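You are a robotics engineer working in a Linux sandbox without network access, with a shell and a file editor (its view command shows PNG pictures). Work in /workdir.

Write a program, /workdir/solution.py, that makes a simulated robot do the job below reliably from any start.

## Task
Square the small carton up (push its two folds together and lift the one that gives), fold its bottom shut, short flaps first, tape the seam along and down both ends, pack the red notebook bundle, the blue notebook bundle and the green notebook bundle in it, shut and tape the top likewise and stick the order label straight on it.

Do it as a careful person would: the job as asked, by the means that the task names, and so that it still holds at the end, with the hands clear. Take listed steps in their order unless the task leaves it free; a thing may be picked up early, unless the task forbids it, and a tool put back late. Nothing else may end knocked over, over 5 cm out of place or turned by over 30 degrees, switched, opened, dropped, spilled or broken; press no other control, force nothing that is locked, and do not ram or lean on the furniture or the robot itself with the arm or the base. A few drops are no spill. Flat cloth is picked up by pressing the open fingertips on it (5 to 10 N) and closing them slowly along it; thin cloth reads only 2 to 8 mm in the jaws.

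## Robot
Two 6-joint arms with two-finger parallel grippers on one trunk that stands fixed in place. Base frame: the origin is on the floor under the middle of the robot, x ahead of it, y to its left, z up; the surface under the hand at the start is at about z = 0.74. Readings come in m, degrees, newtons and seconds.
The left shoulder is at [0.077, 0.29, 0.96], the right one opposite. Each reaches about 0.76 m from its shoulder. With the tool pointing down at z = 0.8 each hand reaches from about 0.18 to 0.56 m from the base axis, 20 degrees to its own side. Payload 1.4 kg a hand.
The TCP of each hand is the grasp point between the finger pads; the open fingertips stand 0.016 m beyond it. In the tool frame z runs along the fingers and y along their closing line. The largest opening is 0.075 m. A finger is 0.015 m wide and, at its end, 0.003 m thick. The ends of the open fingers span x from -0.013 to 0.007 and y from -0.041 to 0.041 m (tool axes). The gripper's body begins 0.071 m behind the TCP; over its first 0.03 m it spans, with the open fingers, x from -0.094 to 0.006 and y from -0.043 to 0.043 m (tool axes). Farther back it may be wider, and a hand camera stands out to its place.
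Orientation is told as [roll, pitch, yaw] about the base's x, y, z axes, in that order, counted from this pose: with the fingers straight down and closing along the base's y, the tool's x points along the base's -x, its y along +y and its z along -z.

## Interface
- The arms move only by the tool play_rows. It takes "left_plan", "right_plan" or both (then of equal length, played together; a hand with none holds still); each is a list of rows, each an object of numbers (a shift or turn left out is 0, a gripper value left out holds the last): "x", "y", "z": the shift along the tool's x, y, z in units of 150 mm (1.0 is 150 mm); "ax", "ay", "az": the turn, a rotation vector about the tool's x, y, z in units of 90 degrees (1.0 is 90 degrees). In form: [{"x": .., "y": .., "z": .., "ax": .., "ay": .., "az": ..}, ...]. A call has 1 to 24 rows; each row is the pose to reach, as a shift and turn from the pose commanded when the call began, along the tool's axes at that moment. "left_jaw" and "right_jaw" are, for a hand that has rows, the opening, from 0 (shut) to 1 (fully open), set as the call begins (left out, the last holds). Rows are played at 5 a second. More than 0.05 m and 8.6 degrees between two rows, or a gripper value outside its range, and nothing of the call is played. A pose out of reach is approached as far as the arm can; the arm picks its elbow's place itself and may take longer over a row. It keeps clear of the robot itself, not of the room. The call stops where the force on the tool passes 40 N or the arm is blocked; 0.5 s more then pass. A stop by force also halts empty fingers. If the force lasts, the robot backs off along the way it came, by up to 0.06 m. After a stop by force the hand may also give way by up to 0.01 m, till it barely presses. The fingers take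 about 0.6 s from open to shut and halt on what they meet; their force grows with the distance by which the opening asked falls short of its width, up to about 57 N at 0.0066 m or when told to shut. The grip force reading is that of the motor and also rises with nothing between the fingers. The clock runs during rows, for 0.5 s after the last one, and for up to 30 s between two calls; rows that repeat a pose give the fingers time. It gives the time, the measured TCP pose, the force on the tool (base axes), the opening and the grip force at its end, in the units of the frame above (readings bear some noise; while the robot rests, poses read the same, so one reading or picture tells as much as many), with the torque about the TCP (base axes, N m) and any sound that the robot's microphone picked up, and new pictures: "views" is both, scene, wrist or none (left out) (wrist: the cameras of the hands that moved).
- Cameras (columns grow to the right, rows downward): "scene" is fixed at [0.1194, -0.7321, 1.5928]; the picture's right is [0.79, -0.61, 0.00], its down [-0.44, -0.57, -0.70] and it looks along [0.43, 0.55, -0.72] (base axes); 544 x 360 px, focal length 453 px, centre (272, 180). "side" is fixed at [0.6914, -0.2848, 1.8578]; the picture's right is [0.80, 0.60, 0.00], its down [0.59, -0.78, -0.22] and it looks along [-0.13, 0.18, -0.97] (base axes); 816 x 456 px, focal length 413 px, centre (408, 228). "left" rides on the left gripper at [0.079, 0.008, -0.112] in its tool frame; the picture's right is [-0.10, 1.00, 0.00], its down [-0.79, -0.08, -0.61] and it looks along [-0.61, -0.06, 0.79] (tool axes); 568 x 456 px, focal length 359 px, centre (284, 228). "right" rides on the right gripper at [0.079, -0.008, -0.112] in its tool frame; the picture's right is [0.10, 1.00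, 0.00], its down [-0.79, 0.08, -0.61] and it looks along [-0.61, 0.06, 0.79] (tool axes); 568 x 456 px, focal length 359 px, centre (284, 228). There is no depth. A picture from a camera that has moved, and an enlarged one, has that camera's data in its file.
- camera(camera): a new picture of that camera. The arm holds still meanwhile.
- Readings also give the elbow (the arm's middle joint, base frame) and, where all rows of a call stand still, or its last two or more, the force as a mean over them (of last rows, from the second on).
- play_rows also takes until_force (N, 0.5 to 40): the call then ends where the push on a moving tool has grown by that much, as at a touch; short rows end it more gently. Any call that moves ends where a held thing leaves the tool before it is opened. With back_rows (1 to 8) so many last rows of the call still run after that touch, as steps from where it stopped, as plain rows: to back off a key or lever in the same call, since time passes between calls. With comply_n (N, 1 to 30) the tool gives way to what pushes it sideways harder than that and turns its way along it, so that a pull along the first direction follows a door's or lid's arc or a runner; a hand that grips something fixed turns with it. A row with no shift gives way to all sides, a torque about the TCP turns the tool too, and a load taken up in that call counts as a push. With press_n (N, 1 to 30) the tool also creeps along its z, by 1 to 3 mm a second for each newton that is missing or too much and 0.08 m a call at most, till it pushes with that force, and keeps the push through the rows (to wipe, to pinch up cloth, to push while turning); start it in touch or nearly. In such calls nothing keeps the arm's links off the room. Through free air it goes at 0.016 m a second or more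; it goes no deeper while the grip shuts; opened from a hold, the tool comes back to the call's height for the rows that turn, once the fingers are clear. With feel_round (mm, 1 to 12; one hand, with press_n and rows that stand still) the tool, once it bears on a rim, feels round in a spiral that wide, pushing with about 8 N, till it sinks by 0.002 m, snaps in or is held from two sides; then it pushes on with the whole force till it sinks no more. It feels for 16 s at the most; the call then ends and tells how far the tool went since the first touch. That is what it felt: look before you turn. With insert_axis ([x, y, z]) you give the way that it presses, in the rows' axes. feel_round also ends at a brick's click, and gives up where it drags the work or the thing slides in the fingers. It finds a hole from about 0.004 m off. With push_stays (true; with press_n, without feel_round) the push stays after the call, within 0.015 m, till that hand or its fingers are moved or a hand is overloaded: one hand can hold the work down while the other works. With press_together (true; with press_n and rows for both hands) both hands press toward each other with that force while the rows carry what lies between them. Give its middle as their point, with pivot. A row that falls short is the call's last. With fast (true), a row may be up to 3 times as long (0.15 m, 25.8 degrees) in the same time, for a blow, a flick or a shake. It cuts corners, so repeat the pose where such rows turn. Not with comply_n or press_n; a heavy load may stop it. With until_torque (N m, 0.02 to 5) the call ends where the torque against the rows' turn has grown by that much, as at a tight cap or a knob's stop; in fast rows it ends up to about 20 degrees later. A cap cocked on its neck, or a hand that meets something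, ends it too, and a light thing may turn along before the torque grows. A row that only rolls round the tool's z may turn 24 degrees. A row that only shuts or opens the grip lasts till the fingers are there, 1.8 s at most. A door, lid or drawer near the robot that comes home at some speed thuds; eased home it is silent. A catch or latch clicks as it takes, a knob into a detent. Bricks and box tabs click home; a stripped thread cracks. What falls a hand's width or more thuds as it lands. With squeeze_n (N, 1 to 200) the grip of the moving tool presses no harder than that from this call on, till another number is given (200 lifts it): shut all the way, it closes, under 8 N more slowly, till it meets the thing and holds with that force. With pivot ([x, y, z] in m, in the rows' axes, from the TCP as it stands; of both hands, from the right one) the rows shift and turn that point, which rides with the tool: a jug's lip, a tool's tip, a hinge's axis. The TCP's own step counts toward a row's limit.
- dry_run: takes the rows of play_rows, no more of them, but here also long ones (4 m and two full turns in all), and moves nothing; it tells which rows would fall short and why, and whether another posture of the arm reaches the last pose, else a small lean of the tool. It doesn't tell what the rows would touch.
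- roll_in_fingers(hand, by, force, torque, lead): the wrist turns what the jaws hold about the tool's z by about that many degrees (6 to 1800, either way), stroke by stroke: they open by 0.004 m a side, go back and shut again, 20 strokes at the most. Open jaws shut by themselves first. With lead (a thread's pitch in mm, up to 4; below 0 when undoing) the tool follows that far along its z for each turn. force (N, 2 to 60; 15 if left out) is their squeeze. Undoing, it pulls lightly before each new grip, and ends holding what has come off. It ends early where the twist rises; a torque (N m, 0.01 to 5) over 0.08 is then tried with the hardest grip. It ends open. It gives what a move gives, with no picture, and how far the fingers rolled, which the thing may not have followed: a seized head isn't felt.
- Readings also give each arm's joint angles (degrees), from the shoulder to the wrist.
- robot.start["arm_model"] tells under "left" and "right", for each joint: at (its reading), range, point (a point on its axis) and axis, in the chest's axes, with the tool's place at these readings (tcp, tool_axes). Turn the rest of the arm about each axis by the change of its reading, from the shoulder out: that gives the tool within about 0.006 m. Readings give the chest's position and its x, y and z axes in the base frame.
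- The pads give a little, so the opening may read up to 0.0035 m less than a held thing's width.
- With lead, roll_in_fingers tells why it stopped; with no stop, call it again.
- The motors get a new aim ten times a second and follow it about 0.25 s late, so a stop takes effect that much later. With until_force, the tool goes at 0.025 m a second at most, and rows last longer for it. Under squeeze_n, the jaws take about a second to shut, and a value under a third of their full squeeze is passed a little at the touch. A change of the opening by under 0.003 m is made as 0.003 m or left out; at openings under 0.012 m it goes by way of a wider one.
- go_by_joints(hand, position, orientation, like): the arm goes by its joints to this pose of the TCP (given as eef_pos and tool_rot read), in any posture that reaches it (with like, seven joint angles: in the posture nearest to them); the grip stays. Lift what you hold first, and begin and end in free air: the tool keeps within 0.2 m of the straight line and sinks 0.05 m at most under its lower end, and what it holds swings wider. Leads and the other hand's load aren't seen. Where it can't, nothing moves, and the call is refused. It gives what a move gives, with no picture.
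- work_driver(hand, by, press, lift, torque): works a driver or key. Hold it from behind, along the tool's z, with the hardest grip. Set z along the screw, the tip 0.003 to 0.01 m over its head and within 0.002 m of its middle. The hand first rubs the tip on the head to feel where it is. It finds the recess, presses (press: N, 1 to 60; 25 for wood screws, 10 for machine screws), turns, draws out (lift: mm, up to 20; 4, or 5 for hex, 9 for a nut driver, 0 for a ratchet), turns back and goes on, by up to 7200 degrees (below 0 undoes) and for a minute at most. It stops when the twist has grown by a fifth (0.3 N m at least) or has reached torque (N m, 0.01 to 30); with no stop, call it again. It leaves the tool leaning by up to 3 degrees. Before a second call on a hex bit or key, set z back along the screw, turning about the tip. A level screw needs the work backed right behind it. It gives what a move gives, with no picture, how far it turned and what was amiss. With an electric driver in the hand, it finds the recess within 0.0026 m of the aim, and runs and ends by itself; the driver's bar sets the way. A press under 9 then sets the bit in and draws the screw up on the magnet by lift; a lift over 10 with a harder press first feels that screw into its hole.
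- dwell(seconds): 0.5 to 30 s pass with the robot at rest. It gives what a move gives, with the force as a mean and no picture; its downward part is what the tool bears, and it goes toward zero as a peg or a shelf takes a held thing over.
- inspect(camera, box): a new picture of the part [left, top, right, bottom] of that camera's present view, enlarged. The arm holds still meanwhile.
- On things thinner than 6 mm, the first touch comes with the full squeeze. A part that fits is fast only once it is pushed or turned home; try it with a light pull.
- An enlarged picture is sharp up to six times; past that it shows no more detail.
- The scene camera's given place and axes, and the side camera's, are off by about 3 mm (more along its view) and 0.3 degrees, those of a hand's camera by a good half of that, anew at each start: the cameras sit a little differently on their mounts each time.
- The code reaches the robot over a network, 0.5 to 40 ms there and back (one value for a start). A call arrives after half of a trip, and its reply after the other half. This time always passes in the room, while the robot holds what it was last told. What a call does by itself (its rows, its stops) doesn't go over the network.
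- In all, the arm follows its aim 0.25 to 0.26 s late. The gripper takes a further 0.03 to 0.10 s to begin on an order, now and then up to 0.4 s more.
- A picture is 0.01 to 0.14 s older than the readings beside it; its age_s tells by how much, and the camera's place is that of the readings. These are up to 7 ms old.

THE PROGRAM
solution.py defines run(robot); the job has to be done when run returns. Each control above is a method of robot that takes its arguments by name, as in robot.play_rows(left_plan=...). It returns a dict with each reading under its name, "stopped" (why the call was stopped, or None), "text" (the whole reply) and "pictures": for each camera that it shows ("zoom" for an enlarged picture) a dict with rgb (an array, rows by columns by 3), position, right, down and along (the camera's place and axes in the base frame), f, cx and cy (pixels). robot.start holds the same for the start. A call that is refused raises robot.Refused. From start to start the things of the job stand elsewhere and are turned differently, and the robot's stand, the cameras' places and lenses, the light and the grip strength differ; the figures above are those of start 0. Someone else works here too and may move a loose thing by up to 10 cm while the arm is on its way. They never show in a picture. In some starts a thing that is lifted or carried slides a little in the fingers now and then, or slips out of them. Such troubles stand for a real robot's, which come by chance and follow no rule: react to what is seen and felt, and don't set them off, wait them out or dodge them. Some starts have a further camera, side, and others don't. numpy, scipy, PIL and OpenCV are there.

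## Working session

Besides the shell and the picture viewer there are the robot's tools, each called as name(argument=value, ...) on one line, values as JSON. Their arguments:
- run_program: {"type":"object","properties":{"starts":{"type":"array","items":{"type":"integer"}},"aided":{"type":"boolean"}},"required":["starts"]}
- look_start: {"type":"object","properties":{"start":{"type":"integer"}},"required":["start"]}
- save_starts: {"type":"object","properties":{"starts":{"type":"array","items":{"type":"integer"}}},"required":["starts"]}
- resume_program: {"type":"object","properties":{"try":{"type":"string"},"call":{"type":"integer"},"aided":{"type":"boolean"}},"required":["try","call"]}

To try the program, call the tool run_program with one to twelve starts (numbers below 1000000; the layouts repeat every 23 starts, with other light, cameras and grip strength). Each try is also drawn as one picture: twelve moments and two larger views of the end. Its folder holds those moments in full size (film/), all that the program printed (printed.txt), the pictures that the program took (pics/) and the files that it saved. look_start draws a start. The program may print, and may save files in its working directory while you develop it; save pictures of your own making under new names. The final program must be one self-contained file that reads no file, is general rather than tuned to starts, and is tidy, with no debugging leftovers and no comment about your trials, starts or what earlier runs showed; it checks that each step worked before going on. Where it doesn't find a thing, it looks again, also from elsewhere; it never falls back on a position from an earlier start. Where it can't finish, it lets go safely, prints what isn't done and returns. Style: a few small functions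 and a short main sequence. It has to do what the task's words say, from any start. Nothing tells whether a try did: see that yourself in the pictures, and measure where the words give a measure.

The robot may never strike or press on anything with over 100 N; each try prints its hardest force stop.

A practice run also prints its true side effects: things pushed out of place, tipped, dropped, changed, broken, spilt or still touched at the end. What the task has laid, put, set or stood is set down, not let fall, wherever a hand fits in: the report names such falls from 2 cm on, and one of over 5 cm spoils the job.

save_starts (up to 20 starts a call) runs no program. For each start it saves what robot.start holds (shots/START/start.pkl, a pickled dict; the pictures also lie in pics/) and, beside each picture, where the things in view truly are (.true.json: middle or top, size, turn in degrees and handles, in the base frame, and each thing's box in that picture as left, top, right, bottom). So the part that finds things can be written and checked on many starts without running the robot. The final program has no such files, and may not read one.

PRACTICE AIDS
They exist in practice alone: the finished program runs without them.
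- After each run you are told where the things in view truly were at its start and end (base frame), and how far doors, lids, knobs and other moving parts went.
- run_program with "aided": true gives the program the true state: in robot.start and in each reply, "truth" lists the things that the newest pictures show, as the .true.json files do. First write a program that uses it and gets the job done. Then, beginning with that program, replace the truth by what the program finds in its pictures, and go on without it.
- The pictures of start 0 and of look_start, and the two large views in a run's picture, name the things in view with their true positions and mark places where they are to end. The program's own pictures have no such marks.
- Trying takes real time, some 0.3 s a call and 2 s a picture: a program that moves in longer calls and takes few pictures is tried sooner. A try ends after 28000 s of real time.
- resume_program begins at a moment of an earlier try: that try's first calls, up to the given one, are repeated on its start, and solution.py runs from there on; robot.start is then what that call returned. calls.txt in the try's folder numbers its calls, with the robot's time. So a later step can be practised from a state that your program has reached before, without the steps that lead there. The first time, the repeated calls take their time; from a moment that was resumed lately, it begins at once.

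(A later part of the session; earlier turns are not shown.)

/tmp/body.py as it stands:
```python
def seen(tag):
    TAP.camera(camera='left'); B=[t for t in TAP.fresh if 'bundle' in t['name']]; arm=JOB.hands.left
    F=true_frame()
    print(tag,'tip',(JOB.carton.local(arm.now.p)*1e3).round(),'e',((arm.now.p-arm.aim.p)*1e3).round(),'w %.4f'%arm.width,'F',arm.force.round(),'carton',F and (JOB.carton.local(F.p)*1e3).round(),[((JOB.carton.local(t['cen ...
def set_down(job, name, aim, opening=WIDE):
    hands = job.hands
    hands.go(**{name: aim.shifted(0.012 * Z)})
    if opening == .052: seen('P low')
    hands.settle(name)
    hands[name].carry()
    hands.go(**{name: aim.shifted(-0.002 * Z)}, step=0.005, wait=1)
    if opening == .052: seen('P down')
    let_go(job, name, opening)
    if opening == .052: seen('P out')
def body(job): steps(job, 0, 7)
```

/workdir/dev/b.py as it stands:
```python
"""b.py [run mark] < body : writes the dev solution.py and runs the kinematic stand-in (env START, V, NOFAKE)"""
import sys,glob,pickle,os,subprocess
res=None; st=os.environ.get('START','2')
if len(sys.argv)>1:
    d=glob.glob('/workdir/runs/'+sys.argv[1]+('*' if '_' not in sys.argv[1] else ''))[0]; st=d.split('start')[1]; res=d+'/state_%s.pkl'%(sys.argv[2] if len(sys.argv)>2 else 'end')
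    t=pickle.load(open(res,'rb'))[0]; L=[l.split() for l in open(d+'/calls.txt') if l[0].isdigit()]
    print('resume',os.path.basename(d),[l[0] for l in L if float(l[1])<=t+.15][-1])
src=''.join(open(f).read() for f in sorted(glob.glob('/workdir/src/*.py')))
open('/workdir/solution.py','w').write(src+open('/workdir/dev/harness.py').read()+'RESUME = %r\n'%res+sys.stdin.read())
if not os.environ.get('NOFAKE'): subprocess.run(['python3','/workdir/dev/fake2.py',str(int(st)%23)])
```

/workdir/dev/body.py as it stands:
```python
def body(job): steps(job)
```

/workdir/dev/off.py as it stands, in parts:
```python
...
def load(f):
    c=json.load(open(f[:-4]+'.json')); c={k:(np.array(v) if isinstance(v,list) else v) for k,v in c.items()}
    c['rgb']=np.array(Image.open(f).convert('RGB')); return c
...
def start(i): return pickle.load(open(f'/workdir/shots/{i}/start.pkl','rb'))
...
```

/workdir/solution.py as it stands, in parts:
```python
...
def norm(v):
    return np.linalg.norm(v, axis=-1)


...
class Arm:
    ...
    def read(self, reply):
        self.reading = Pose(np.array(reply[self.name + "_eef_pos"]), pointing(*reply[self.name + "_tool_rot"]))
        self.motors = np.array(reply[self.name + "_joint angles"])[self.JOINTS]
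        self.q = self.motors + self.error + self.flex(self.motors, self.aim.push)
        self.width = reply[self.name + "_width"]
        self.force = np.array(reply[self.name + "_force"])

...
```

View /tmp/d.png

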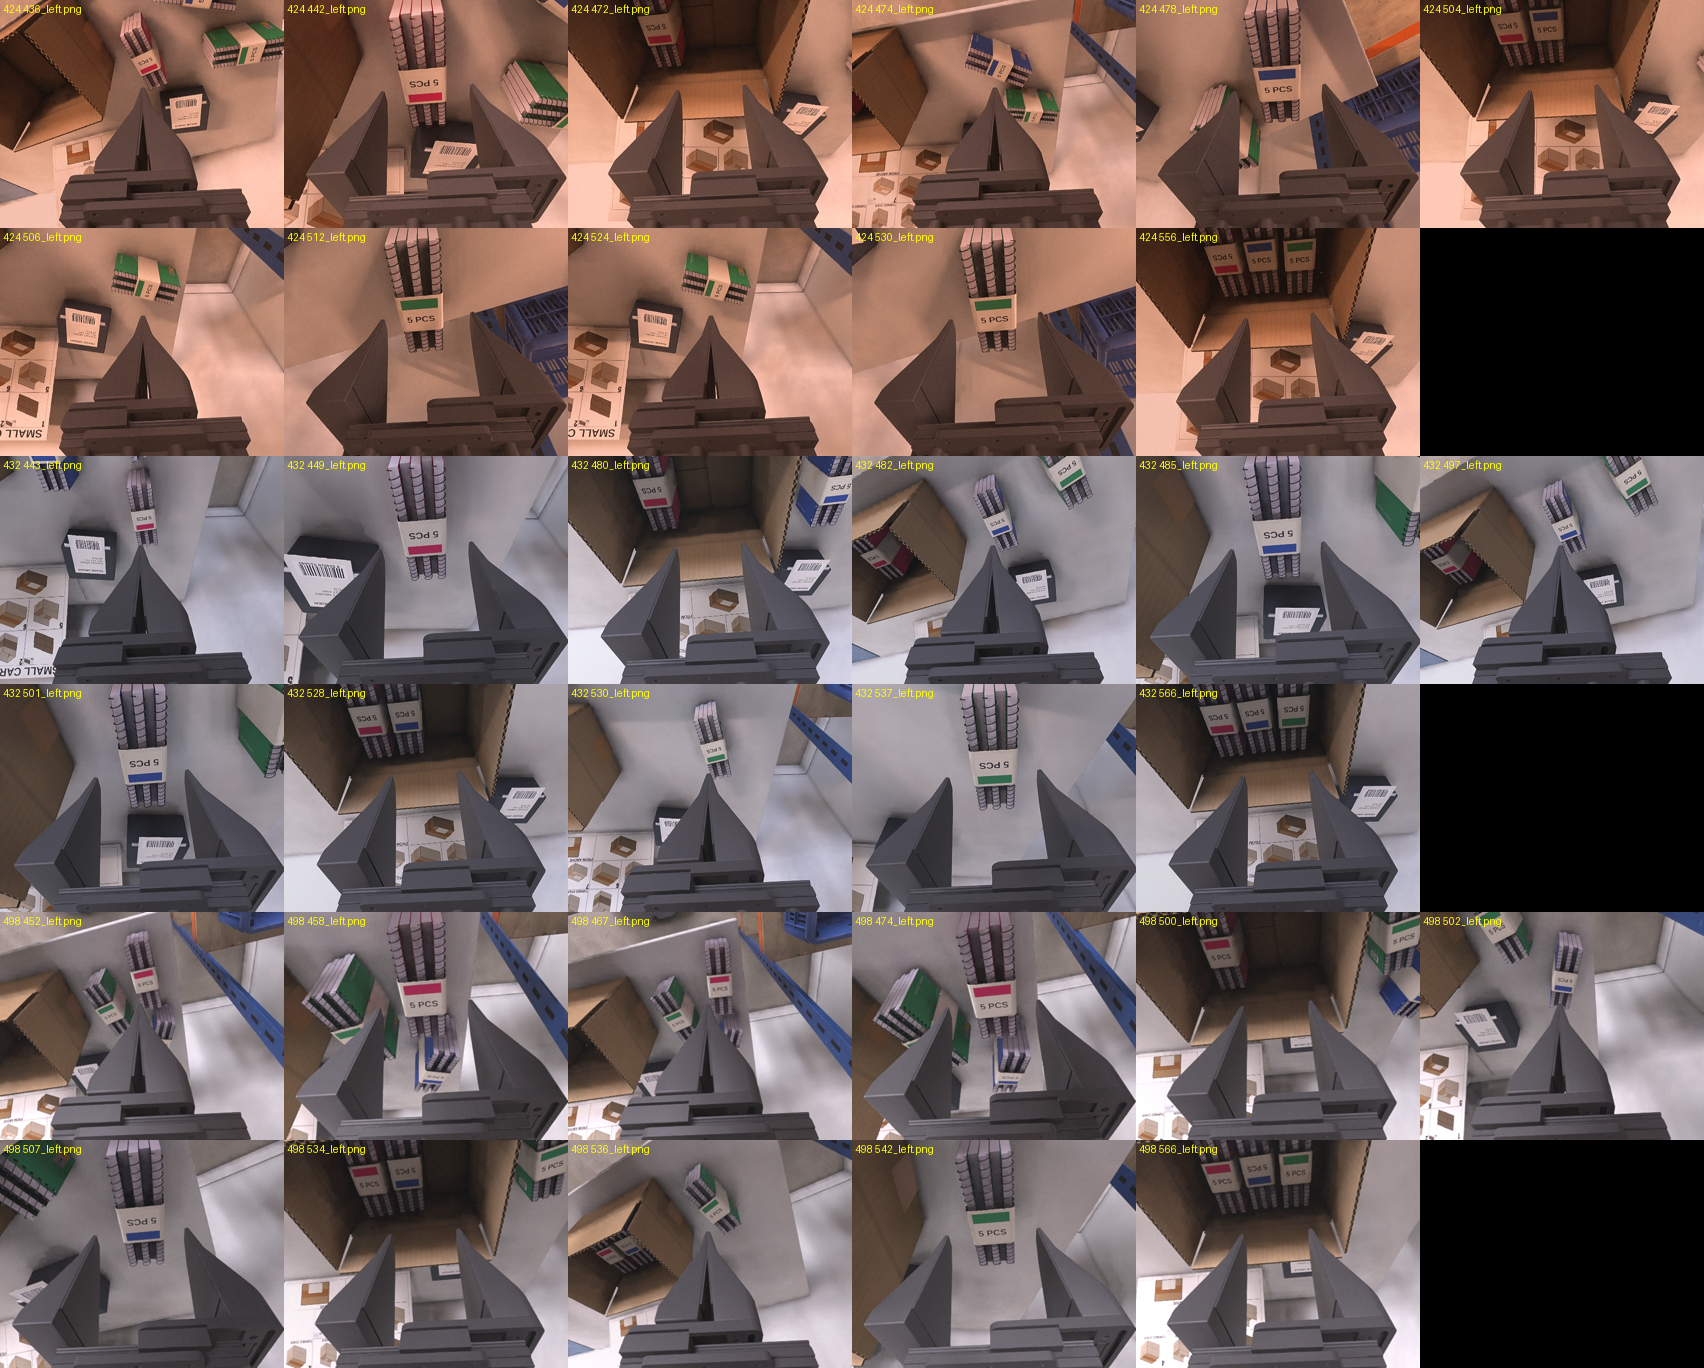

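```bash
cd /workdir && diff -rq src dev/src_109; cat dev/harness.py; NOFAKE=1 python3 dev/b.py < dev/body.py && python3 -c "import ast;ast.parse(open('solution.py').read());print('ok')"
```

```text
# ======== dev harness ========
import pickle, glob, os, sys, traceback
np.set_printoptions(precision=3, suppress=True, linewidth=170)
class Tap:
    """passes calls on, keeps the last reply and the truth"""
    def __init__(s, robot): s.r = robot; s.start = robot.start; s.Refused = robot.Refused; s.last = robot.start; s.truth = {}; s.eat(robot.start)
    def eat(s, r):
        s.last = r; s.fresh = r.get('truth') or []; s.time = r.get('time', vars(s).get('time', 0))
        for t in s.fresh: s.truth[t['name']] = t
        if 'time' in r: vars(s).setdefault('hist', []).append((s.time, [f.name for f in traceback.extract_stack() if 'solution' in f.filename][2:-2], s.fresh, {k: v for k, v in r.items() if k.startswith(('left_', 'right_', 'heard'))}))
        for k in r:
            if 'reach' in k or 'leant' in k or (k == 'heard' and set(str(r[k])) - set('rip, ')) or 'stopped in' in k: print('  NOTE %.0f' % s.time, k[:24], str(r[k])[:150], r.get('stopped'))
    def __getattr__(s, k):
        def call(**kw): assert len(s.hist) < 2200; r = getattr(s.r, k)(**kw); s.eat(r); return r
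        return call
    def __reduce__(s): return (str, ('robot',))
def hinges(T): return ' '.join(''.join(w[0] if w != 'back' else 'k' for w in t['name'].split()[2:]) + '=%d' % t['now'] for t in sorted(T, key=lambda t: t['name']) if 'now' in t and abs(t['now']) > 2.9 and 'right wall' not in t['name'] and 'back wall' not in t['name'])
def tr(name): return TAP.truth.get(name)
def true_carton():
    T = {t['name']: t for t in TAP.fresh}
    for a, b in (('small carton left wall', 'small carton right wall'), ('small carton', 'small carton back wall')):
        if a in T and b in T: return (np.array(T[a]['centre']) + T[b]['centre']) / 2
def now(tag='', hands=''):
    t = next((t for t in TAP.fresh if t['name'] == 'small carton'), None)
    print(tag, hinges(TAP.fresh), true_carton(), t and (t['yaw'] + 90, t['tilt']), *['%s %s e%s F%s' % (h[0], JOB.hands[h].now.p, ((JOB.hands[h].now.p - JOB.hands[h].aim.p) * 1e3).round(), JOB.hands[h].force.round()) for h in SIDE if h[0] in hands])
def snap(P, rad=.2, cam='side'):
    v = JOB.eyes.view(cam, JOB.eyes.fixed[cam]); m, k = v.pixels(np.array(P)), v.f * rad / norm(P - v.pose.p)
    TAP.inspect(camera=cam, box=np.clip([m - k, m + k], 0, v.light.shape[::-1]).astype(int).ravel().tolist())
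def run(robot):
    global TAP, JOB
    TAP = Tap(robot)
    if RESUME:
        JOB = loadjob(RESUME); JOB.hands.robot = JOB.eyes.robot = TAP
    else: JOB = Job(TAP)
    out = sys.stdout; real = type(robot).__name__ != 'Fake'
    if real: sys.stdout = open('log.txt', 'w', buffering=1)
    try: body(JOB)
    except Exception as e:
        for f in {out, sys.stdout}: print('FAILED', repr(e), [f.name for f in traceback.extract_tb(e.__traceback__)][2:], traceback.extract_tb(e.__traceback__)[-1].lineno, file=f)
    mark('end'); sys.stdout = out
    if real: pickle.dump(TAP.hist, open('hist.pkl', 'wb'))
def steps(job, first=0, last=99):
    for k, (step, _) in list(enumerate(STEPS))[first:last + 1]: print('==', k, step.__name__, '%.0f' % TAP.time); mark(str(k)); step(job)
def freeze(o):
    if isinstance(o, (Pose, Stance)): return {'__c': type(o).__name__, 'v': tuple(o)}
    if isinstance(o, (Tap, View)): return None
    if type(o).__name__ in ('Job', 'Hands', 'Eyes', 'Arm', 'View'): return {'__c': type(o).__name__, 'v': {k: freeze(v) for k, v in vars(o).items() if not (k == 'hands' and type(o).__name__ == 'Eyes')}}
    if isinstance(o, dict): return {k: freeze(v) for k, v in o.items()}
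    return type(o)(map(freeze, o)) if type(o) in (list, tuple) else o
def thaw(o):
    if isinstance(o, dict) and '__c' in o:
        if o['__c'] in ('Pose', 'Stance'): return globals()[o['__c']](*o['v'])
        x = object.__new__(globals()[o['__c']]); vars(x).update(thaw(o['v'])); return x
    if isinstance(o, dict): return {k: thaw(v) for k, v in o.items()}
    return type(o)(map(thaw, o)) if type(o) in (list, tuple) else o
def mark(name):
    thaw(pickle.loads(pickle.dumps(freeze(JOB))))
    if type(TAP.r).__name__ != 'Fake' and not os.path.exists('state_%s.pkl' % name): pickle.dump((TAP.time, freeze(JOB)), open('state_%s.pkl' % name, 'wb'))
def loadjob(f):
    Arm.tip = Pose(FINGERTIP); job = thaw(pickle.load(open(f, 'rb'))[1]); job.eyes.hands = job.hands; return job
# --
def log(*a): now(' '.join('%.4g' % x if isinstance(x, float) else str(x) for x in a), os.environ.get('HANDS', 'lr'))
def spy(name, tell):
    f = globals()[name]
    def g(*a, **k): r = f(*a, **k); print(' ', name, '%.0fs' % TAP.time, *tell(r, *a)); return r
    globals()[name] = g
Arm.adrift = False
def pp(P): return '(%.3f %.3f %.1f)' % (*P.p[:2], P.yaw)
spy('seek', lambda r, *a: (a[2], pp(r)))
spy('sight_gun', lambda r, *a: ('%.2f' % r[1],))
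spy('fit_carton', lambda r, *a: (r[0], '%.2f' % r[1]))
spy('fit_flat', lambda r, *a: r)
spy('calibrate', lambda r, *a: r)
spy('find_carton', lambda r, *a: (pp(JOB.carton), 'skew %.1f' % JOB.skew, r, 'true', true_carton(), [t['yaw'] + 90 for t in TAP.fresh if t['name'] == 'small carton'], hinges(TAP.fresh)))
def obstacles(job): return {k: v for k, v in dict(feeder=(job.label, FEEDER), gun=(job.gun, GUN_ROLL), **{c: (p, BUNDLE) for c, p in job.bundles.items()}).items() if v[0] is not None}
def true_gun(G):
    t = tr('red tape gun')
    def mk(x): return Pose(G.p + x[:3], rot(x[3:], 57.3) @ G.R)
    def res(x):
        P = mk(x); a = P.R[:, 0]
        return np.r_[(P.at([-.137, .06, 0]) - t['centre']) * 1e3, (P.at([-.23, .0435, 0]) - t['handles'][0]) * 1e3, np.degrees(np.arccos(P.R[2, 2])) - t['tilt'], 57 * (a[1] * cos(t['yaw']) - a[0] * sin(t['yaw'])), x[3:] * 30]
    return mk(least_squares(res, np.zeros(6)).x)
def true_frame():
    T = {t['name']: t for t in TAP.fresh}; c = true_carton()
    if c is None: return None
    if 'small carton left wall' in T and 'small carton right wall' in T: y = unit(np.subtract(T['small carton left wall']['centre'], T['small carton right wall']['centre']))
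    else: y = rot(Z, T['small carton']['yaw']) @ X
    y = y * np.sign(y[1]); x = unit(np.cross(y, Z)); return Pose(c + .058 * np.cross(x, y), np.column_stack([x, y, np.cross(x, y)]))
def true_lid(lid):
    F = true_frame(); return F and 'true %.0f %.1f' % (1e3 * lid.local(F.p)[0], F.yaw - lid.yaw)
def gunrep(tag, lid, pic=False):
    arm = JOB.hands.right; G = arm.now._replace(R=arm.now.R @ gun_grip(.19, 20, 180).R.T)
    if pic: snap(G.p, .12, pic)
    T = true_gun(G @ Pose(-GUN_ROLLER)) @ Pose(GUN_ROLLER) if any(t['name'] == 'red tape gun' for t in TAP.fresh) else G; c = true_carton()
    print(tag, 'aim', (lid.local(arm.aim.p) * 1e3).round(), 'read', (lid.local(G.p) * 1e3).round(), 'true', (lid.local(T.p) * 1e3).round(), 'n', (T.R[:, 2] @ lid.R).round(2), 'lean %.0f' % np.degrees(np.arctan2(T.R[2, 1], -T.R[2, 0])), 'c', c is not None and (lid.local(c) * 1e3).round(), 'REL', true_frame() and (true_frame().local(T.p) * 1e3).round(), hinges(TAP.fresh), JOB.hands.heard); JOB.hands.heard = ''
def tgun(t):
    def mk(x,R): return Pose(np.array(t['centre'])+x[:3],rot(x[3:],57.3)@R)@Pose(-np.array([-.137,.06,0]))
    def res(x,R):
        P=mk(x,R); a=P.R[:,0]; h=abs(P.R[2])@[.307,.125,.058]
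        return np.r_[x[:3]*1e3,(P.at([-.23,.0435,0])-t['handles'][0])*1e3,np.degrees(np.arccos(np.clip(P.R[2,2],-1,1)))-t['tilt'],57*(a[1]*cos(t['yaw'])-a[0]*sin(t['yaw'])),(h-np.ptp(t['foot_top_z']))*500 if 'foot_top_z' in t else 0,1e3*min(0,P.at(GUN_ROLL)[:,2].min()-.737)]
    S=[(least_squares(res,np.r_[0,0,0,.01,.01,.01],args=(R,),x_scale=[.001]*3+[.1]*3),R) for R in [rot(Z,t['yaw'])@rot(Y,np.degrees(np.arcsin(unit(np.subtract(t['handles'][0],t['centre']))[2])))@rot(X,a*np.clip(t['tilt'],3,177)) for a in (1,-1)]]
    s,R=min(S,key=lambda s:s[0].cost); return mk(s.x,R)
def gunlog(tag):
    JOB.eyes.take('right'); TAP.camera(camera='scene'); t = tr('red tape gun'); G = tgun(t); arm = JOB.hands.right
    print(tag, 'tcp in gun', (G.local(arm.tool(arm.q).p) * 1e3).round(), 'x', G.R[:, 0].round(2), 'z', G.R[:, 2].round(2), 'nose', G.at(GUN_ROLLER), 'w', arm.width, 'e', ((arm.now.p - arm.aim.p) * 1e3).round(), JOB.hands.heard); JOB.hands.heard = ''
def drop_gun(job, f):
    hands, arm = job.hands, job.hands.right; lid = job.lid
    take_gun(job, job.gun @ TAPING_GRIP); arm.carry(arm.weight, arm.weight_at, Pose(FINGERTIP + TAPING_GRIP.local(GUN_ROLLER)))
    W = gun_way(job, lid) + [rolling(lid, -END - 0.02, -0.058, 2)]
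    if f > 6: W = W[:-1] + [rolling(lid, END + 0.05, 0.04, 15), rolling(lid, 0.05, 0.05, 10), rolling(lid @ Pose(-0.1 * X), -END - 0.035, 0.04, 8)][::-1]
    hands.go(right=W[:int(f) + 1] + [W[int(f)].toward(W[int(f) + 1], f % 1)])
    arm.weight = 0; hands.grip('right', WIDE); arm.carry(); raise Slipped()
SQ = 7
def gunerr(r, *a):
    if not tr('red tape gun'): return ()
    G = tgun(tr('red tape gun')); return 'true mid', G.at(GUN_MIDDLE), '%.0f' % G.yaw, G.R[2].round(2), 'tail err', ((r.at(GUN_TAIL) - G.at(GUN_TAIL)) * 1e3).round(), '%.0f deg' % norm(rotvec(r.R.T @ G.R))
spy('find_gun', gunerr)
ok
```

run_program(starts=[433])

```text
start 433: the program ran to its end; ended at 1074 s after 708 calls; force stops 0; side effects: none; picture: runs/111_start433/film.png
truly, at the start (base frame, m): small carton middle [0.502, -0.051, 0.742], turned -90.0 degrees; notebook bundle middle [0.347, 0.089, 0.786], turned -71.0 degrees; small carton inside top [0.452, -0.051, 0.823], turned -90.0 degrees; notebook bundle middle [0.343, 0.173, 0.786], turned -87.0 degrees; notebook bundle middle [0.404, 0.319, 0.786], turned -28.0 degrees; order label middle [0.575, 0.16, 0.815], turned -84.0 degrees; small carton left bottom flap middle [0.409, -0.021, 0.748], turned to 0.0 degrees (shut 90.0, open 0.0); small carton front bottom flap middle [0.406, -0.051, 0.742], turned to 0.0 degrees (shut 90.0, open 0.0); small carton back bottom flap middle [0.407, -0.211, 0.751], turned to 0.0 degrees (shut 90.0, open 0.0); small carton left wall middle [0.502, -0.021, 0.748], turned to 2.0 degrees (shut 90.0, open 0.0); small carton right bottom flap middle [0.411, -0.241, 0.745], turned to -0.0 degrees (shut 90.0, open 0.0); small carton back wall middle [0.503, -0.211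, 0.751], turned to 178.0 degrees (shut 90.0, open 0.0); small carton right wall middle [0.503, -0.241, 0.745], turned to 2.0 degrees (shut 90.0, open 0.0); label feeder middle [0.601, 0.163, 0.777], turned -84.0 degrees; small carton left top flap middle [0.594, -0.02, 0.748], turned to 0.0 degrees (shut 90.0, open 0.0); small carton front top flap middle [0.598, -0.05, 0.742], turned to 0.0 degrees (shut 90.0, open 0.0)
truly, at the end (base frame, m): small carton middle [0.486, -0.224, 0.797], turned -76.0 degrees; notebook bundle middle [0.417, -0.298, 0.793], turned -79.0 degrees; small carton inside top [0.407, -0.244, 0.748], turned -76.0 degrees; notebook bundle middle [0.399, -0.244, 0.79], turned -77.0 degrees; notebook bundle middle [0.391, -0.192, 0.793], turned -78.0 degrees; order label middle [0.434, -0.239, 0.855], turned -168.0 degrees; small carton right top flap middle [0.423, -0.315, 0.849], turned to 89.9 degrees (shut 90.0, open 0.0); small carton back top flap middle [0.368, -0.257, 0.853], turned to 90.2 degrees (shut 90.0, open 0.0); small carton right wall middle [0.434, -0.354, 0.797], turned to 88.4 degrees (shut 90.0, open 0.0); small carton back wall middle [0.328, -0.267, 0.797], turned to 91.6 degrees (shut 90.0, open 0.0); small carton front top flap middle [0.447, -0.234, 0.853], turned to 90.2 degrees (shut 90.0, open 0.0); red tape gun middle [0.469, -0.451, 0.769], turned 21.0 degrees; small carton left top flap middle [0.392, -0.176, 0.849], turned to 89.9 degrees (shut 90.0, open 0.0); small carton back bottom flap middle [0.368, -0.257, 0.742], turned to 90.0 degrees (shut 90.0, open 0.0); small carton front bottom flap middle [0.447, -0.234, 0.742], turned to 90.0 degrees (shut 90.0, open 0.0); label feeder middle [0.601, 0.163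, 0.777], turned -84.0 degrees
truly, parts that move: small carton left bottom flap turns from 90 (shut) to 0 (open) degrees: 0 at the start, -0.4 to 118.5 on the way, 89.7 at the end; small carton front bottom flap turns from 90 (shut) to 0 (open) degrees: 0 at the start, 0 to 90.3 on the way, 90 at the end; small carton back bottom flap turns from 90 (shut) to 0 (open) degrees: 0 at the start, 0 to 90.3 on the way, 90 at the end; small carton left wall turns from 90 (shut) to 0 (open) degrees: 2 at the start, 2 to 135 on the way, 88.4 at the end; small carton right bottom flap turns from 90 (shut) to 0 (open) degrees: -0 at the start, -0 to 118.2 on the way, 89.7 at the end; small carton back wall turns from 90 (shut) to 0 (open) degrees: 178 at the start, 45 to 178 on the way, 91.6 at the end; small carton right wall turns from 90 (shut) to 0 (open) degrees: 2 at the start, 2 to 135 on the way, 88.4 at the end; small carton left top flap turns from 90 (shut) to 0 (open) degrees: 0 at the start, -0.7 to 95.5 on the way, 89.9 at the end
```

```bash
cd /workdir && cp dev/final_109.py solution.py && cmp solution.py runs/110_start433/solution.py && echo restored && cat > /tmp/f.py <<'E'
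import pickle,numpy as np,difflib
H=pickle.load(open('runs/111_start433/hist.pkl','rb'))
R=[]
for t,st,_,r in H:
    for h in ('left','right'):
        if h+'_force' in r: R.append((np.linalg.norm(r[h+'_force']),t,h,r[h+'_force'],st))
for x in sorted(R,key=lambda x:-x[0])[:14]: print('%.1f'%x[0],*x[1:])
def calls(d): return [(float(l.split()[1]),l.split()[3]) for l in open(d+'/calls.txt') if l[0].isdigit()]
A,B=calls('runs/110_start433'),calls('runs/111_start433')
print(len(A),len(B))
def where(t): return min(H,key=lambda h:abs(h[0]-t))[1]
for op,i1,i2,j1,j2 in difflib.SequenceMatcher(None,[a[1] for a in A],[b[1] for b in B],autojunk=False).get_opcodes():
    if op!='equal': print(op,i1,i2,j1,j2,A[i1][0],B[j1][0],where(B[j1][0]))
E
python3 /tmp/f.py; grep NOTE runs/111_start433/log.txt | head -20; grep -v "^[0-9]" runs/110_start433/calls.txt | head
```

```text
restored
23.7 852.8 left [-3.9, 5.7, 22.7] ['steps', 'tape_top', 'tape', 'tape_first_end', 'roll_on_end', 'go', 'play']
23.6 850.5 left [-4.7, 5.6, 22.4] ['steps', 'tape_top', 'tape', 'tape_first_end', 'roll_on_end', 'go', 'play']
23.5 834.4 left [-0.1, 1.1, 23.5] ['steps', 'tape_top', 'tape', 'bring_gun', 'take_gun', 'pick', 'grip', 'go', 'play']
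23.5 854.0 left [-0.9, 2.8, 23.3] ['steps', 'tape_top', 'tape', 'tape_first_end', 'roll_on_end', 'go', 'play']
23.3 848.0 left [0.1, 0.5, 23.3] ['steps', 'tape_top', 'tape', 'bring_gun', 'settle', 'go', 'play']
23.3 827.0 left [0.3, 0.4, 23.3] ['steps', 'tape_top', 'tape', 'bring_gun', 'take_gun', 'pick', 'swing', 'go', 'play']
23.2 856.8 left [-0.8, 2.0, 23.1] ['steps', 'tape_top', 'tape', 'tape_first_end', 'haul', 'go', 'play']
23.2 858.1 left [-0.3, 2.0, 23.1] ['steps', 'tape_top', 'tape', 'tape_first_end', 'haul', 'go', 'play']
23.0 828.1 left [0.2, 2.0, 22.9] ['steps', 'tape_top', 'tape', 'bring_gun', 'take_gun', 'pick', 'go', 'play']
22.9 822.7 left [1.0, 0.3, 22.9] ['steps', 'tape_top', 'tape', 'hold_flaps_down', 'go', 'play']
22.9 862.1 left [-1.3, 2.9, 22.7] ['steps', 'tape_top', 'tape', 'tape_first_end', 'go', 'play']
22.9 828.8 left [-0.1, 0.6, 22.9] ['steps', 'tape_top', 'tape', 'bring_gun', 'take_gun', 'pick', 'settle', 'go', 'play']
22.9 854.7 left [-2.5, 2.7, 22.6] ['steps', 'tape_top', 'tape', 'tape_first_end', 'go', 'play']
22.8 849.4 left [-0.7, 1.2, 22.8] ['steps', 'tape_top', 'tape', 'bring_gun', 'settle', 'go', 'play']
735 708
delete 67 68 67 67 93.4 91.2 ['steps', 'make_room', 'despite_slips', 'take_bundle', 'pick', 'settle', 'go', 'play']
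delete 69 74 68 68 94.3 92.1 ['steps', 'make_room', 'despite_slips', 'take_bundle', 'pick', 'go', 'play']
delete 86 87 80 80 117.0 110.8 ['steps', 'square_up', 'move_gun', 'carry_gun', 'take_gun', 'pick', 'go', 'play']
delete 88 89 81 81 117.9 111.7 ['steps', 'square_up', 'move_gun', 'carry_gun', 'take_gun', 'pick', 'go', 'play']
delete 106 122 98 98 143.4 136.8 ['steps', 'square_up', 'move_flat', 'find_flat', 'carton_views', 'view_from_side', 'look', 'swing', 'go', 'play']
insert 180 180 156 157 270.3 241.4 ['steps', 'stand_upside_down', 'tip_over', 'expect_carton', 'g', 'find_carton', 'carton_views', 'view_from_side', 'look', 'swing', 'go', 'play']
insert 185 185 162 165 277.1 248.1 ['steps', 'stand_upside_down', 'carry_by_flaps', 'swing', 'go', 'play']
delete 231 233 211 211 353.4 326.7 ['steps', 'shut_flaps', 'expect_carton', 'g', 'find_carton', 'carton_views', 'view_from_side', 'look', 'swing', 'go', 'play']
insert 238 238 216 219 361.2 333.0 ['steps', 'tape_bottom', 'tape', 'move_carton', 'turn_carton', 'swing', 'go', 'play']
insert 264 264 245 247 404.2 379.4 ['steps', 'tape_bottom', 'tape', 'bring_gun', 'take_gun', 'pick', 'settle', 'go', 'play']
insert 265 265 248 249 405.1 381.0 ['steps', 'tape_bottom', 'tape', 'bring_gun', 'take_gun', 'pick', 'go', 'play']
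delete 316 318 300 300 493.3 468.1 ['steps', 'tape_bottom', 'tape', 'move_gun', 'g', 'find_gun', 'g', 'seek', 'g', 'sight_gun', 'look_down', 'look', 'swing', 'go', 'play']
delete 325 328 307 307 506.7 480.8 ['steps', 'tape_bottom', 'tape', 'move_carton', 'turn_carton', 'swing', 'go', 'play']
delete 404 406 383 383 620.5 592.8 ['steps', 'stand_upright', 'carry_by_flaps', 'expect_carton', 'g', 'find_carton', 'carton_views', 'view_from_side', 'look', 'swing', 'go', 'play']
insert 416 416 393 394 636.4 605.2 ['steps', 'pack_bundles', 'despite_slips', 'take_bundle', 'pick', 'go', 'play']
insert 418 418 396 423 637.9 607.6 ['steps', 'pack_bundles', 'despite_slips', 'take_bundle', 'pick', 'settle', 'go', 'play']
insert 425 425 430 431 646.8 644.2 ['steps', 'pack_bundles', 'despite_slips', 'take_bundle', 'pick', 'settle', 'go', 'play']
delete 490 529 496 496 710.8 713.0 ['steps', 'pack_bundles', 'despite_slips', 'pack', 'bundle_seen_in', 'go', 'play']
insert 536 536 503 509 760.0 721.7 ['steps', 'shut_flaps', 'fold_short_flaps', 'swing', 'go', 'play']
insert 588 588 561 564 853.9 819.0 ['steps', 'tape_top', 'tape', 'hold_flaps_down', 'settle', 'go', 'play']
insert 601 601 577 578 876.5 846.1 ['steps', 'tape_top', 'tape', 'bring_gun', 'go', 'play']
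insert 602 602 579 580 877.6 847.2 ['steps', 'tape_top', 'tape', 'bring_gun', 'go', 'play']
delete 662 663 640 640 980.9 950.0 ['steps', 'tape_top', 'tape', 'move_carton', 'turn_carton', 'expect_carton', 'g', 'find_carton', 'carton_views', 'view_from_side', 'look', 'swing', 'go', 'play']
delete 677 678 654 654 999.4 968.5 ['steps', 'label_carton', 'take_label', 'pinch_label', 'go', 'play']
delete 717 720 693 693 1087.2 1054.9 ['steps', 'put_gun_back', 'move_gun', 'carry_gun', 'take_gun', 'pick', 'go', 'play']
replace 732 733 705 706 1105.1 1071.8 ['steps', 'put_gun_back', 'move_gun', 'g', 'find_gun', 'g', 'seek', 'g', 'sight_gun', 'look_down', 'look', 'swing', 'anchor']
  NOTE 436 heard snap None
  NOTE 852 heard snap, rip None
  NOTE 895 heard snap None
  NOTE 1066 right hand out of reach, row 1 (row 1: the arm can't take that pose from this posture; short by 0.0 m and 3.0 degrees) None
```

```bash
cd /workdir && cat > /tmp/g.py <<'E'
import pickle,numpy as np,difflib
H=pickle.load(open('runs/111_start433/hist.pkl','rb'))
def calls(d):
    L=[(float(l.split()[1]),l.split()[3]) for l in open(d+'/calls.txt') if l[0].isdigit()]
    return [(t,n,t-(L[i-1][0] if i else 0)) for i,(t,n) in enumerate(L)]
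A,B=calls('runs/110_start433'),calls('runs/111_start433')
def where(t): return min(H,key=lambda h:abs(h[0]-t))[1][1:-1]
for op,i1,i2,j1,j2 in difflib.SequenceMatcher(None,[a[1] for a in A],[b[1] for b in B],autojunk=False).get_opcodes():
    for k in range(i2-i1):
        a=A[i1+k]; b=B[j1+k] if op=='equal' else None
        if 96<=i1+k<=150 or (b and b[2]-a[2]>0.9): print(i1+k+1,a[0],a[1],'%.1f'%a[2],b and ('%.1f'%b[2],where(b[0])))
E
python3 /tmp/g.py; sed -n '/^def move_flat/,/^def stand_upside/p' solution.py | head -110; sed -n 270,345p solution.py
```

```text
77 104.1 play_rows 0.7 ('3.8', ['make_room', 'despite_slips', 'move_bundle', 'go'])
95 125.5 play_rows 0.8 ('2.7', ['square_up', 'move_gun', 'carry_gun', 'go'])
97 126.9 play_rows 0.7 ('0.7', ['square_up', 'move_gun', 'carry_gun', 'set_down', 'settle', 'go'])
98 127.6 play_rows 0.7 ('0.7', ['square_up', 'move_gun', 'carry_gun', 'set_down', 'settle', 'go'])
99 129.0 play_rows 1.4 ('1.3', ['square_up', 'move_gun', 'carry_gun', 'set_down', 'go'])
100 130.9 play_rows 1.9 ('2.0', ['square_up', 'move_gun', 'carry_gun', 'set_down', 'let_go', 'grip', 'go'])
101 132.2 play_rows 1.3 ('1.3', ['square_up', 'move_gun', 'carry_gun', 'set_down', 'let_go', 'go'])
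102 136.0 play_rows 3.8 ('3.8', ['square_up', 'move_gun', 'g', 'find_gun', 'g', 'seek', 'g', 'sight_gun', 'look_down', 'look', 'swing', 'go'])
103 136.0 camera 0.0 ('0.0', ['square_up', 'move_gun', 'g', 'find_gun', 'g', 'seek', 'g', 'sight_gun', 'look_down', 'look', 'swing', 'go'])
104 139.2 play_rows 3.2 ('3.4', ['square_up', 'move_flat', 'find_flat', 'carton_views', 'view_from_side', 'look', 'swing', 'go'])
105 139.2 camera 0.0 ('0.0', ['square_up', 'move_flat', 'find_flat', 'carton_views', 'view_from_side', 'look', 'swing', 'go'])
106 143.4 play_rows 4.2 ('4.3', ['square_up', 'move_flat', 'find_flat', 'carton_views', 'view_from_side', 'look', 'swing', 'go'])
107 143.4 camera 0.0 None
108 143.4 inspect 0.0 None
109 143.4 inspect 0.0 None
110 148.3 play_rows 4.9 None
111 151.3 play_rows 3.0 None
112 152.6 play_rows 1.3 None
113 154.9 play_rows 2.3 None
114 157.3 play_rows 2.4 None
115 158.2 play_rows 0.9 None
116 161.3 play_rows 3.1 None
117 163.3 play_rows 2.0 None
118 165.8 play_rows 2.5 None
119 166.6 go_by_joints 0.8 None
120 166.6 camera 0.0 None
121 168.9 play_rows 2.3 None
122 169.7 go_by_joints 0.8 None
123 169.7 camera 0.0 ('0.0', ['square_up', 'move_flat', 'find_flat', 'carton_views', 'view_from_side', 'look', 'swing', 'go'])
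124 169.7 inspect 0.0 ('0.0', ['square_up', 'move_flat', 'find_flat', 'carton_views', 'view_from_side', 'look', 'swing', 'go'])
125 169.8 inspect 0.1 ('0.0', ['square_up', 'move_flat', 'find_flat', 'carton_views', 'view_from_side', 'look', 'swing', 'go'])
126 173.8 play_rows 4.0 ('5.0', ['square_up', 'move_flat', 'slide_flat', 'touch_folds', 'swing', 'go'])
127 176.4 play_rows 2.6 ('3.0', ['square_up', 'move_flat', 'slide_flat', 'touch_folds', 'swing', 'go'])
128 177.7 play_rows 1.3 ('1.3', ['square_up', 'move_flat', 'slide_flat', 'touch_folds', 'go'])
129 180.1 play_rows 2.4 ('2.3', ['square_up', 'move_flat', 'slide_flat', 'touch_folds', 'both', 'go'])
130 182.4 play_rows 2.3 ('2.2', ['square_up', 'move_flat', 'slide_flat', 'touch_folds', 'both', 'go'])
131 183.3 play_rows 0.9 ('0.9', ['square_up', 'move_flat', 'slide_flat', 'touch_folds', 'go'])
132 184.9 play_rows 1.6 ('3.3', ['square_up', 'move_flat', 'slide_flat', 'go'])
133 186.8 play_rows 1.9 ('2.0', ['square_up', 'move_flat', 'slide_flat', 'leave_folds', 'both', 'go'])
134 189.6 play_rows 2.8 ('2.5', ['square_up', 'move_flat', 'find_flat', 'carton_views', 'view_from_side', 'look', 'swing', 'go'])
135 189.6 camera 0.0 ('0.0', ['square_up', 'move_flat', 'find_flat', 'carton_views', 'view_from_side', 'look', 'swing', 'go'])
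136 191.9 play_rows 2.3 ('2.4', ['square_up', 'move_flat', 'find_flat', 'carton_views', 'view_from_side', 'look', 'swing', 'go'])
137 192.0 camera 0.1 ('0.0', ['square_up', 'move_flat', 'find_flat', 'carton_views', 'view_from_side', 'look', 'swing', 'go'])
138 192.0 inspect 0.0 ('0.0', ['square_up', 'move_flat', 'find_flat', 'carton_views', 'view_from_side', 'look', 'swing', 'go'])
139 192.0 inspect 0.0 ('0.0', ['square_up', 'move_flat', 'find_flat', 'carton_views', 'view_from_side', 'look', 'swing', 'go'])
140 195.7 play_rows 3.7 ('3.7', ['square_up', 'move_gun', 'g', 'find_gun', 'g', 'seek', 'g', 'sight_gun', 'look_down', 'look', 'swing', 'go'])
141 195.7 camera 0.0 ('0.0', ['square_up', 'move_gun', 'g', 'find_gun', 'g', 'seek', 'g', 'sight_gun', 'look_down', 'look', 'swing', 'go'])
142 196.5 play_rows 0.8 ('0.9', ['square_up', 'move_flat', 'find_flat', 'carton_views', 'view_from_side', 'look', 'swing', 'go'])
143 196.6 camera 0.1 ('0.0', ['square_up', 'move_flat', 'find_flat', 'carton_views', 'view_from_side', 'look', 'swing', 'go'])
144 199.7 play_rows 3.1 ('3.2', ['square_up', 'move_flat', 'find_flat', 'carton_views', 'view_from_side', 'look', 'swing', 'go'])
145 199.7 camera 0.0 ('0.0', ['square_up', 'move_flat', 'find_flat', 'carton_views', 'view_from_side', 'look', 'swing', 'go'])
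146 199.8 inspect 0.1 ('0.0', ['square_up', 'move_flat', 'find_flat', 'carton_views', 'view_from_side', 'look', 'swing', 'go'])
147 199.8 inspect 0.0 ('0.1', ['square_up', 'move_flat', 'find_flat', 'carton_views', 'view_from_side', 'look', 'swing', 'go'])
148 203.5 play_rows 3.7 ('3.6', ['square_up', 'open_up', 'touch_folds', 'swing', 'go'])
149 206.0 play_rows 2.5 ('2.6', ['square_up', 'open_up', 'touch_folds', 'swing', 'go'])
150 207.3 play_rows 1.3 ('1.3', ['square_up', 'open_up', 'touch_folds', 'go'])
151 209.7 play_rows 2.4 ('2.4', ['square_up', 'open_up', 'touch_folds', 'both', 'go'])
177 264.4 play_rows 3.1 ('4.9', ['stand_upside_down', 'tip_over', 'roll_carton', 'both', 'go'])
178 266.4 play_rows 2.0 ('3.1', ['stand_upside_down', 'tip_over', 'roll_carton', 'both', 'go'])
210 307.7 play_rows 0.7 ('4.3', ['shut_flaps', 'fold_short_flaps', 'both', 'go'])
211 308.4 play_rows 0.7 ('1.6', ['shut_flaps', 'fold_short_flaps', 'go'])
213 314.4 play_rows 1.6 ('2.8', ['shut_flaps', 'trap_short_flaps', 'both', 'go'])
222 328.0 play_rows 0.9 ('3.4', ['shut_flaps', 'fold_front_flap', 'both', 'go'])
223 329.5 play_rows 1.5 ('4.8', ['shut_flaps', 'fold_front_flap', 'both', 'go'])
226 338.8 play_rows 0.9 ('3.0', ['shut_flaps', 'fold_back_flap', 'go'])
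227 340.6 play_rows 1.8 ('5.4', ['shut_flaps', 'fold_back_flap', 'go'])
235 358.1 play_rows 2.2 ('3.2', ['shut_flaps', 'expect_carton', 'g', 'find_carton', 'carton_views', 'view_from_side', 'look', 'swing', 'go'])
315 486.1 play_rows 1.3 ('2.7', ['tape_bottom', 'tape', 'go'])
316 488.9 play_rows 2.8 ('4.4', ['tape_bottom', 'tape', 'move_gun', 'g', 'find_gun', 'g', 'seek', 'g', 'sight_gun', 'look_down', 'look', 'swing', 'go'])
329 512.5 play_rows 0.7 ('5.6', ['tape_bottom', 'tape', 'move_carton', 'turn_carton', 'swing', 'go'])
330 513.2 play_rows 0.7 ('3.5', ['tape_bottom', 'tape', 'move_carton', 'turn_carton', 'swing', 'go'])
393 607.3 play_rows 0.7 ('1.7', ['stand_upright', 'carry_by_flaps', 'go'])
394 608.0 play_rows 0.7 ('2.6', ['stand_upright', 'carry_by_flaps', 'both', 'go'])
404 619.3 play_rows 1.5 ('3.0', ['stand_upright', 'carry_by_flaps', 'expect_carton', 'g', 'find_carton', 'carton_views', 'view_from_side', 'look', 'swing', 'go'])
419 637.9 play_rows 0.7 ('2.6', ['pack_bundles', 'despite_slips', 'take_bundle', 'find_bundle', 'g', 'seek', '<lambda>', 'look_down', 'look', 'swing', 'go'])
456 677.0 play_rows 1.9 ('3.1', ['pack_bundles', 'despite_slips', 'take_bundle', 'pick', 'swing', 'go'])
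488 706.4 play_rows 0.7 ('2.4', ['pack_bundles', 'despite_slips', 'pack', 'set_down', 'let_go', 'grip', 'go'])
601 876.5 play_rows 0.7 ('5.4', ['tape_top', 'tape', 'bring_gun', 'go'])
659 967.2 play_rows 0.7 ('5.5', ['tape_top', 'tape', 'move_carton', 'turn_carton', 'both', 'go'])
661 974.6 play_rows 1.9 ('3.4', ['tape_top', 'tape', 'move_carton', 'turn_carton', 'both', 'go'])
679 1000.2 play_rows 0.8 ('3.1', ['label_carton', 'take_label', 'pinch_label', 'go'])
723 1090.4 play_rows 0.8 ('1.8', ['put_gun_back', 'move_gun', 'carry_gun', 'take_gun', 'pick', 'grip', 'go'])
724 1092.1 play_rows 1.7 ('2.7', ['put_gun_back', 'move_gun', 'carry_gun', 'go'])
729 1097.7 play_rows 0.7 ('2.0', ['put_gun_back', 'move_gun', 'carry_gun', 'set_down', 'let_go', 'grip', 'go'])
732 1102.1 play_rows 1.3 ('2.8', ['put_gun_back', 'move_gun', 'g', 'find_gun', 'g', 'seek', 'g', 'sight_gun', 'look_down', 'look', 'swing', 'go'])
def move_flat(job, goal, leeway=0.03):
    for _ in range(4):
        if find_flat(job).steps_to(goal, leeway, 270 * leeway) < 1:
            return
        slide_flat(job, goal)
    raise Failed("the flat carton would not slide")


def open_up(job, gap):
    """Pushes the folds together and lifts the one that gives.

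    Tells how much farther apart the fingertips are than the folds; nothing if the carton stayed flat.
    """
    hands, flat = job.hands, job.flat
    left, right = touch_folds(job, flat @ Pose(np.array([-0.015, 0.207, 0]), pointing(-32, 0, 15)),
                              flat @ Pose(np.array([-0.015, -0.213, 0]), pointing(45, 0, -20)), 6, gap)
    shut = span(hands)
    for force, lift in ((8, 0.035), (12, 0.035), (16, 0.04), (12, 0.08)):
        backing, lifting = squeezing(left, right.shifted(flat.R @ [0, 3.3 * lift ** 2, lift]), force)
        hands.go(backing.pushing(backing.push * (X + Y) - 2 * Z), lifting, step=0.006)
    if 0.008 < shut - span(hands) < 0.04:
        return shut - 0.382
    hands.go(*squeezing(left, right, 5), step=0.01)
    leave_folds(job, left, right)


def bend_past_square(job, place, slack):
    """Goes on pushing the folds together, on the way to that place, so that the carton springs back to square."""
    hands, height = job.hands, job.hands.left.aim.p[2] - TABLE

    def opened(where, angle, force, lift=0.0, roll=52):
        tipped = where @ Pose(np.array([-0.015, -0.11, height + lift]), rot(X, 0.75 * max(0, angle - 100)))
        left, right = tipped.at([(0, 0.22, 0), (0, -0.16 * cos(angle), 0.16 * sin(angle))])
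        return squeezing(Pose(left, where.R @ pointing(-roll, 0, 15)),
                         Pose(right + slack * unit(right - left), where.R @ pointing(45, 0, -20)), force)

    start = job.flat @ Pose(0.08 * Y)
    hands.both([opened(start, 45, 8, roll=32), opened(start.toward(place, 0.3), 65, 5, 0.008, roll=32),
                opened(place, 85, 3, 0.008), opened(place, 100, 2)], step=0.012)
    hands.both([opened(place, 120, 2), opened(place, 135, 2), opened(place, 135, 5)], step=0.01, wait=15)
    hands.both([opened(place, 120, 2), opened(place, 100, 1), opened(place, 85, 0)], step=0.01)
    hands.go(*(arm.aim @ Pose(-0.04 * Z) for arm in (hands.left, hands.right)), step=0.01)
    hands.go(hands.left.aim.shifted([0, 0.03, 0.2]), hands.right.aim.shifted([0, -0.03, 0.06]))


def roll_carton(job, edge, goal, axle, turn, pitches):
    """Holds the end walls between two fingertips and tips the carton about an edge, which goes to the goal meanwhile.

    axle: where the fingertips hold it, from the edge; pitches: those of the hands at the start and at the end.
    """
    hands = job.hands

    def held(t, force, gap=0.004, lift=0.0, down=0.0):
        base = edge.toward(goal, min(1, t / 0.7))
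        middle = base @ Pose(rot(Y, turn * t) @ axle + lift * Z)
        pitch = np.interp(t, (0, 0.72), pitches)
        return squeezing(Pose(middle.at((HALF_LENGTH + gap) * Y), pointing(-35, pitch, base.yaw)),
                         Pose(middle.at((-HALF_LENGTH - gap) * Y), pointing(35, pitch, min(base.yaw, 10))), force, down)

    for name, aim in zip(SIDE, held(0, 0, 0.07, 0.25 - axle[2])):
        hands.swing(name, aim, **{name + "_jaw": 0})
    hands.both([held(0, 0, 0.06, 0.04), held(0, 0, 0.025)])
    hands.settle(*SIDE)
    hands.both([held(0, 0), held(0, 5)], step=0.008)
    hands.both([held(t, 5, lift=0.01 + 0.02 * t) for t in np.linspace(0.05, 0.72, 8)], step=0.012)
    hands.both([held(t, 5, down=2) for t in np.linspace(0.72, 1, 6)], step=0.012)
    hands.both([held(1, 0), held(1, 0, 0.03)], step=0.008)
    hands.both([held(1, 0, 0.06, 0.03), held(1, 0, 0.07, 0.25 - (rot(Y, turn) @ axle)[2])])


def carry_by_flaps(job, goal):
    """Takes the carton by its two short flaps and sets it down square at the goal."""
    hands, height = job.hands, job.lid.p[2] - TABLE + 0.05

    def held(place, lift, skew=0.0):
        return [place @ Pose(np.array([0, side * (HALF_LENGTH - 0.004), height + lift]), pointing(0, -38, skew))
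                for side in SIDE.values()]

    for name, aim in zip(SIDE, held(job.carton, 0.06, job.skew)):
        hands.swing(name, aim, **{name + "_jaw": 0.06})
    hands.go(*held(job.carton, 0, job.skew), step=0.015)
    hands.settle(*SIDE)
    hands.go(*held(job.carton, 0, job.skew), left_jaw=0, right_jaw=0, wait=3)
    hands.both([held(job.carton, 0.012), held(goal, 0.012)], step=0.015)
    hands.settle(*SIDE)
    hands.go(*held(goal, -0.002), step=0.005)
    hands.go(*held(goal, -0.002), left_jaw=0.04, right_jaw=0.04, wait=2)
    hands.go(*held(goal, 0.06))
    expect_carton(job, goal)


def work_place(job, x, y, yaw=0.0, inset=0.095):
    """A place in front of the robot, moved ahead if it is less than the inset from the table's edge."""
    return on_table(max(x, job.near_edge + inset), y, yaw)


def turn_carton(job, goal):
    """Slides the carton to the goal, with its end walls between two fingertips."""
    hands, start = job.hands, job.carton

    def held(t, force=0.0, gap=0.004, rise=0.0):
        place = start.toward(goal, t).shifted((job.lid.p[2] - TABLE - 0.028 + rise) * Z)
        return squeezing(place @ Pose((HALF_LENGTH + gap) * Y, pointing(-32, -18)),
                         place @ Pose(-(HALF_LENGTH + gap) * Y, pointing(29, -22 - 0.6 * place.yaw)), force)

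    for name, aim in zip(SIDE, held(0, 0, 0.04, 0.11)):
        hands.swing(name, aim, **{name + "_jaw": 0})
    hands.go(*held(0, 0, 0.025))
    hands.settle(*SIDE)
    hands.both([held(0)] + [held(t, 5 if job.bundles else 10) for t in np.linspace(0, 1, 9)], step=0.01)
    def __getitem__(self, name):
        return getattr(self, name)

    def go(self, left=None, right=None, step=0.03, wait=0, left_jaw=None, right_jaw=None, **options):
        """Moves through an aim or a list of aims a hand; jaws are openings. False if it was stopped."""
        ways = {arm: [arm.aim] + ([way] if isinstance(way, Pose) else list(way))
                for arm, way in ((self.left, left), (self.right, right)) if way is not None}
        aims = {arm: [] for arm in ways}
        for k in range(1, min(map(len, ways.values()))):
            count = int(max(max(way[k - 1].steps_to(way[k], step, 7), norm(way[k].push - way[k - 1].push) / 2.5)
                            for way in ways.values()) * 0.999) + 1
            for arm, way in ways.items():
                aims[arm] += [way[k - 1].toward(way[k], (i + 1) / count) for i in range(count)]
        jaws = {"left_jaw": left_jaw, "right_jaw": right_jaw}
        options.update({key: float(width / WIDE) for key, width in jaws.items() if width is not None})
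        orders = {arm: list(arm.orders(way + way[-1:] * wait)) for arm, way in aims.items()}
        for _ in range(60):
            orders = self.subdivide(orders)
            played = self.play({arm: rows[:24] for arm, rows in orders.items()}, options)
            if played is None:
                return False
            orders = {arm: rows[played:] for arm, rows in orders.items()}
            if not all(orders.values()):
                return True
        raise Failed("an arm cannot go the way that it should")

    @staticmethod
    def subdivide(orders):
        """Puts in more rows where the step between two is longer than the robot takes."""
        rows, last = {arm: [] for arm in orders}, {arm: arm.told_q for arm in orders}
        for together in zip(*orders.values()):
            count = int(max(arm.tool(last[arm]).steps_to(arm.tool(order[3]), 0.044, 7.7)
                            for arm, order in zip(orders, together))) + 1
            for arm, order in zip(orders, together):
                rows[arm] += [(*order[:3], q) for q in np.linspace(last[arm], order[3], count + 1)[1:]]
                last[arm] = order[3]
        return rows

    def play(self, orders, options):
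        """Tells how many rows are done; nothing if the arms cannot go on."""
        plans = {arm.name + "_plan": [arm.row(order[3]) for order in rows] for arm, rows in orders.items()}
        reply = self.robot.play_rows(**plans, **options)
        short = re.search(r"out of reach.*?rows? (\d+)", reply["text"])
        for arm, rows in orders.items():
            played = int(short[1]) if short else len(rows)
            arm.aim, arm.aim_q, arm.lag, arm.told_q = rows[played - 1]
            arm.adrift |= bool(short)
        for arm in (self.left, self.right):
            arm.read(reply)
            if reply["stopped"]:
                arm.rebase()
            elif re.search(arm.name + " hand out of reach.*would meet", reply["text"]):
                arm.told_q = arm.told_q + arm.q - arm.aim_q
        for arm in orders:
            if arm.weight and arm.width < 0.008:
                arm.carry()
                raise Slipped(f"something slipped out of the {arm.name} hand")
        stop = re.search(r"stopped in row (\d+)", reply["text"])
        if not stop:
            return played
        if "left the tool" in reply["text"]:
            return int(stop[1]) - 1

    def both(self, pairs, **options):
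        return self.go(*zip(*pairs), **options)

    def swing(self, name, aim, **options):
        """Goes to an aim through free air, each joint turning evenly."""
        arm = self[name]
        goal = arm.posture(aim)
        way = np.linspace(arm.aim_q, goal, int(abs(goal - arm.aim_q).max() / 5) + 2)[1:]
        arm.trim = np.zeros(6)
        aims = [place.shifted(-max(0, arm.overhang(place)) * Y) for place in map(arm.working, way)]
        if self.go(**{name: aims}, **{"step": 0.04, **options}) and arm.adrift:
            self.anchor(arm)
```

```bash
cd /workdir && cat > solution.py <<'E'
def run(robot):
    print(robot.start["stopped"], robot.start.get("left_force"), robot.start.get("right_force"))
E
```

```text
(no output)
```

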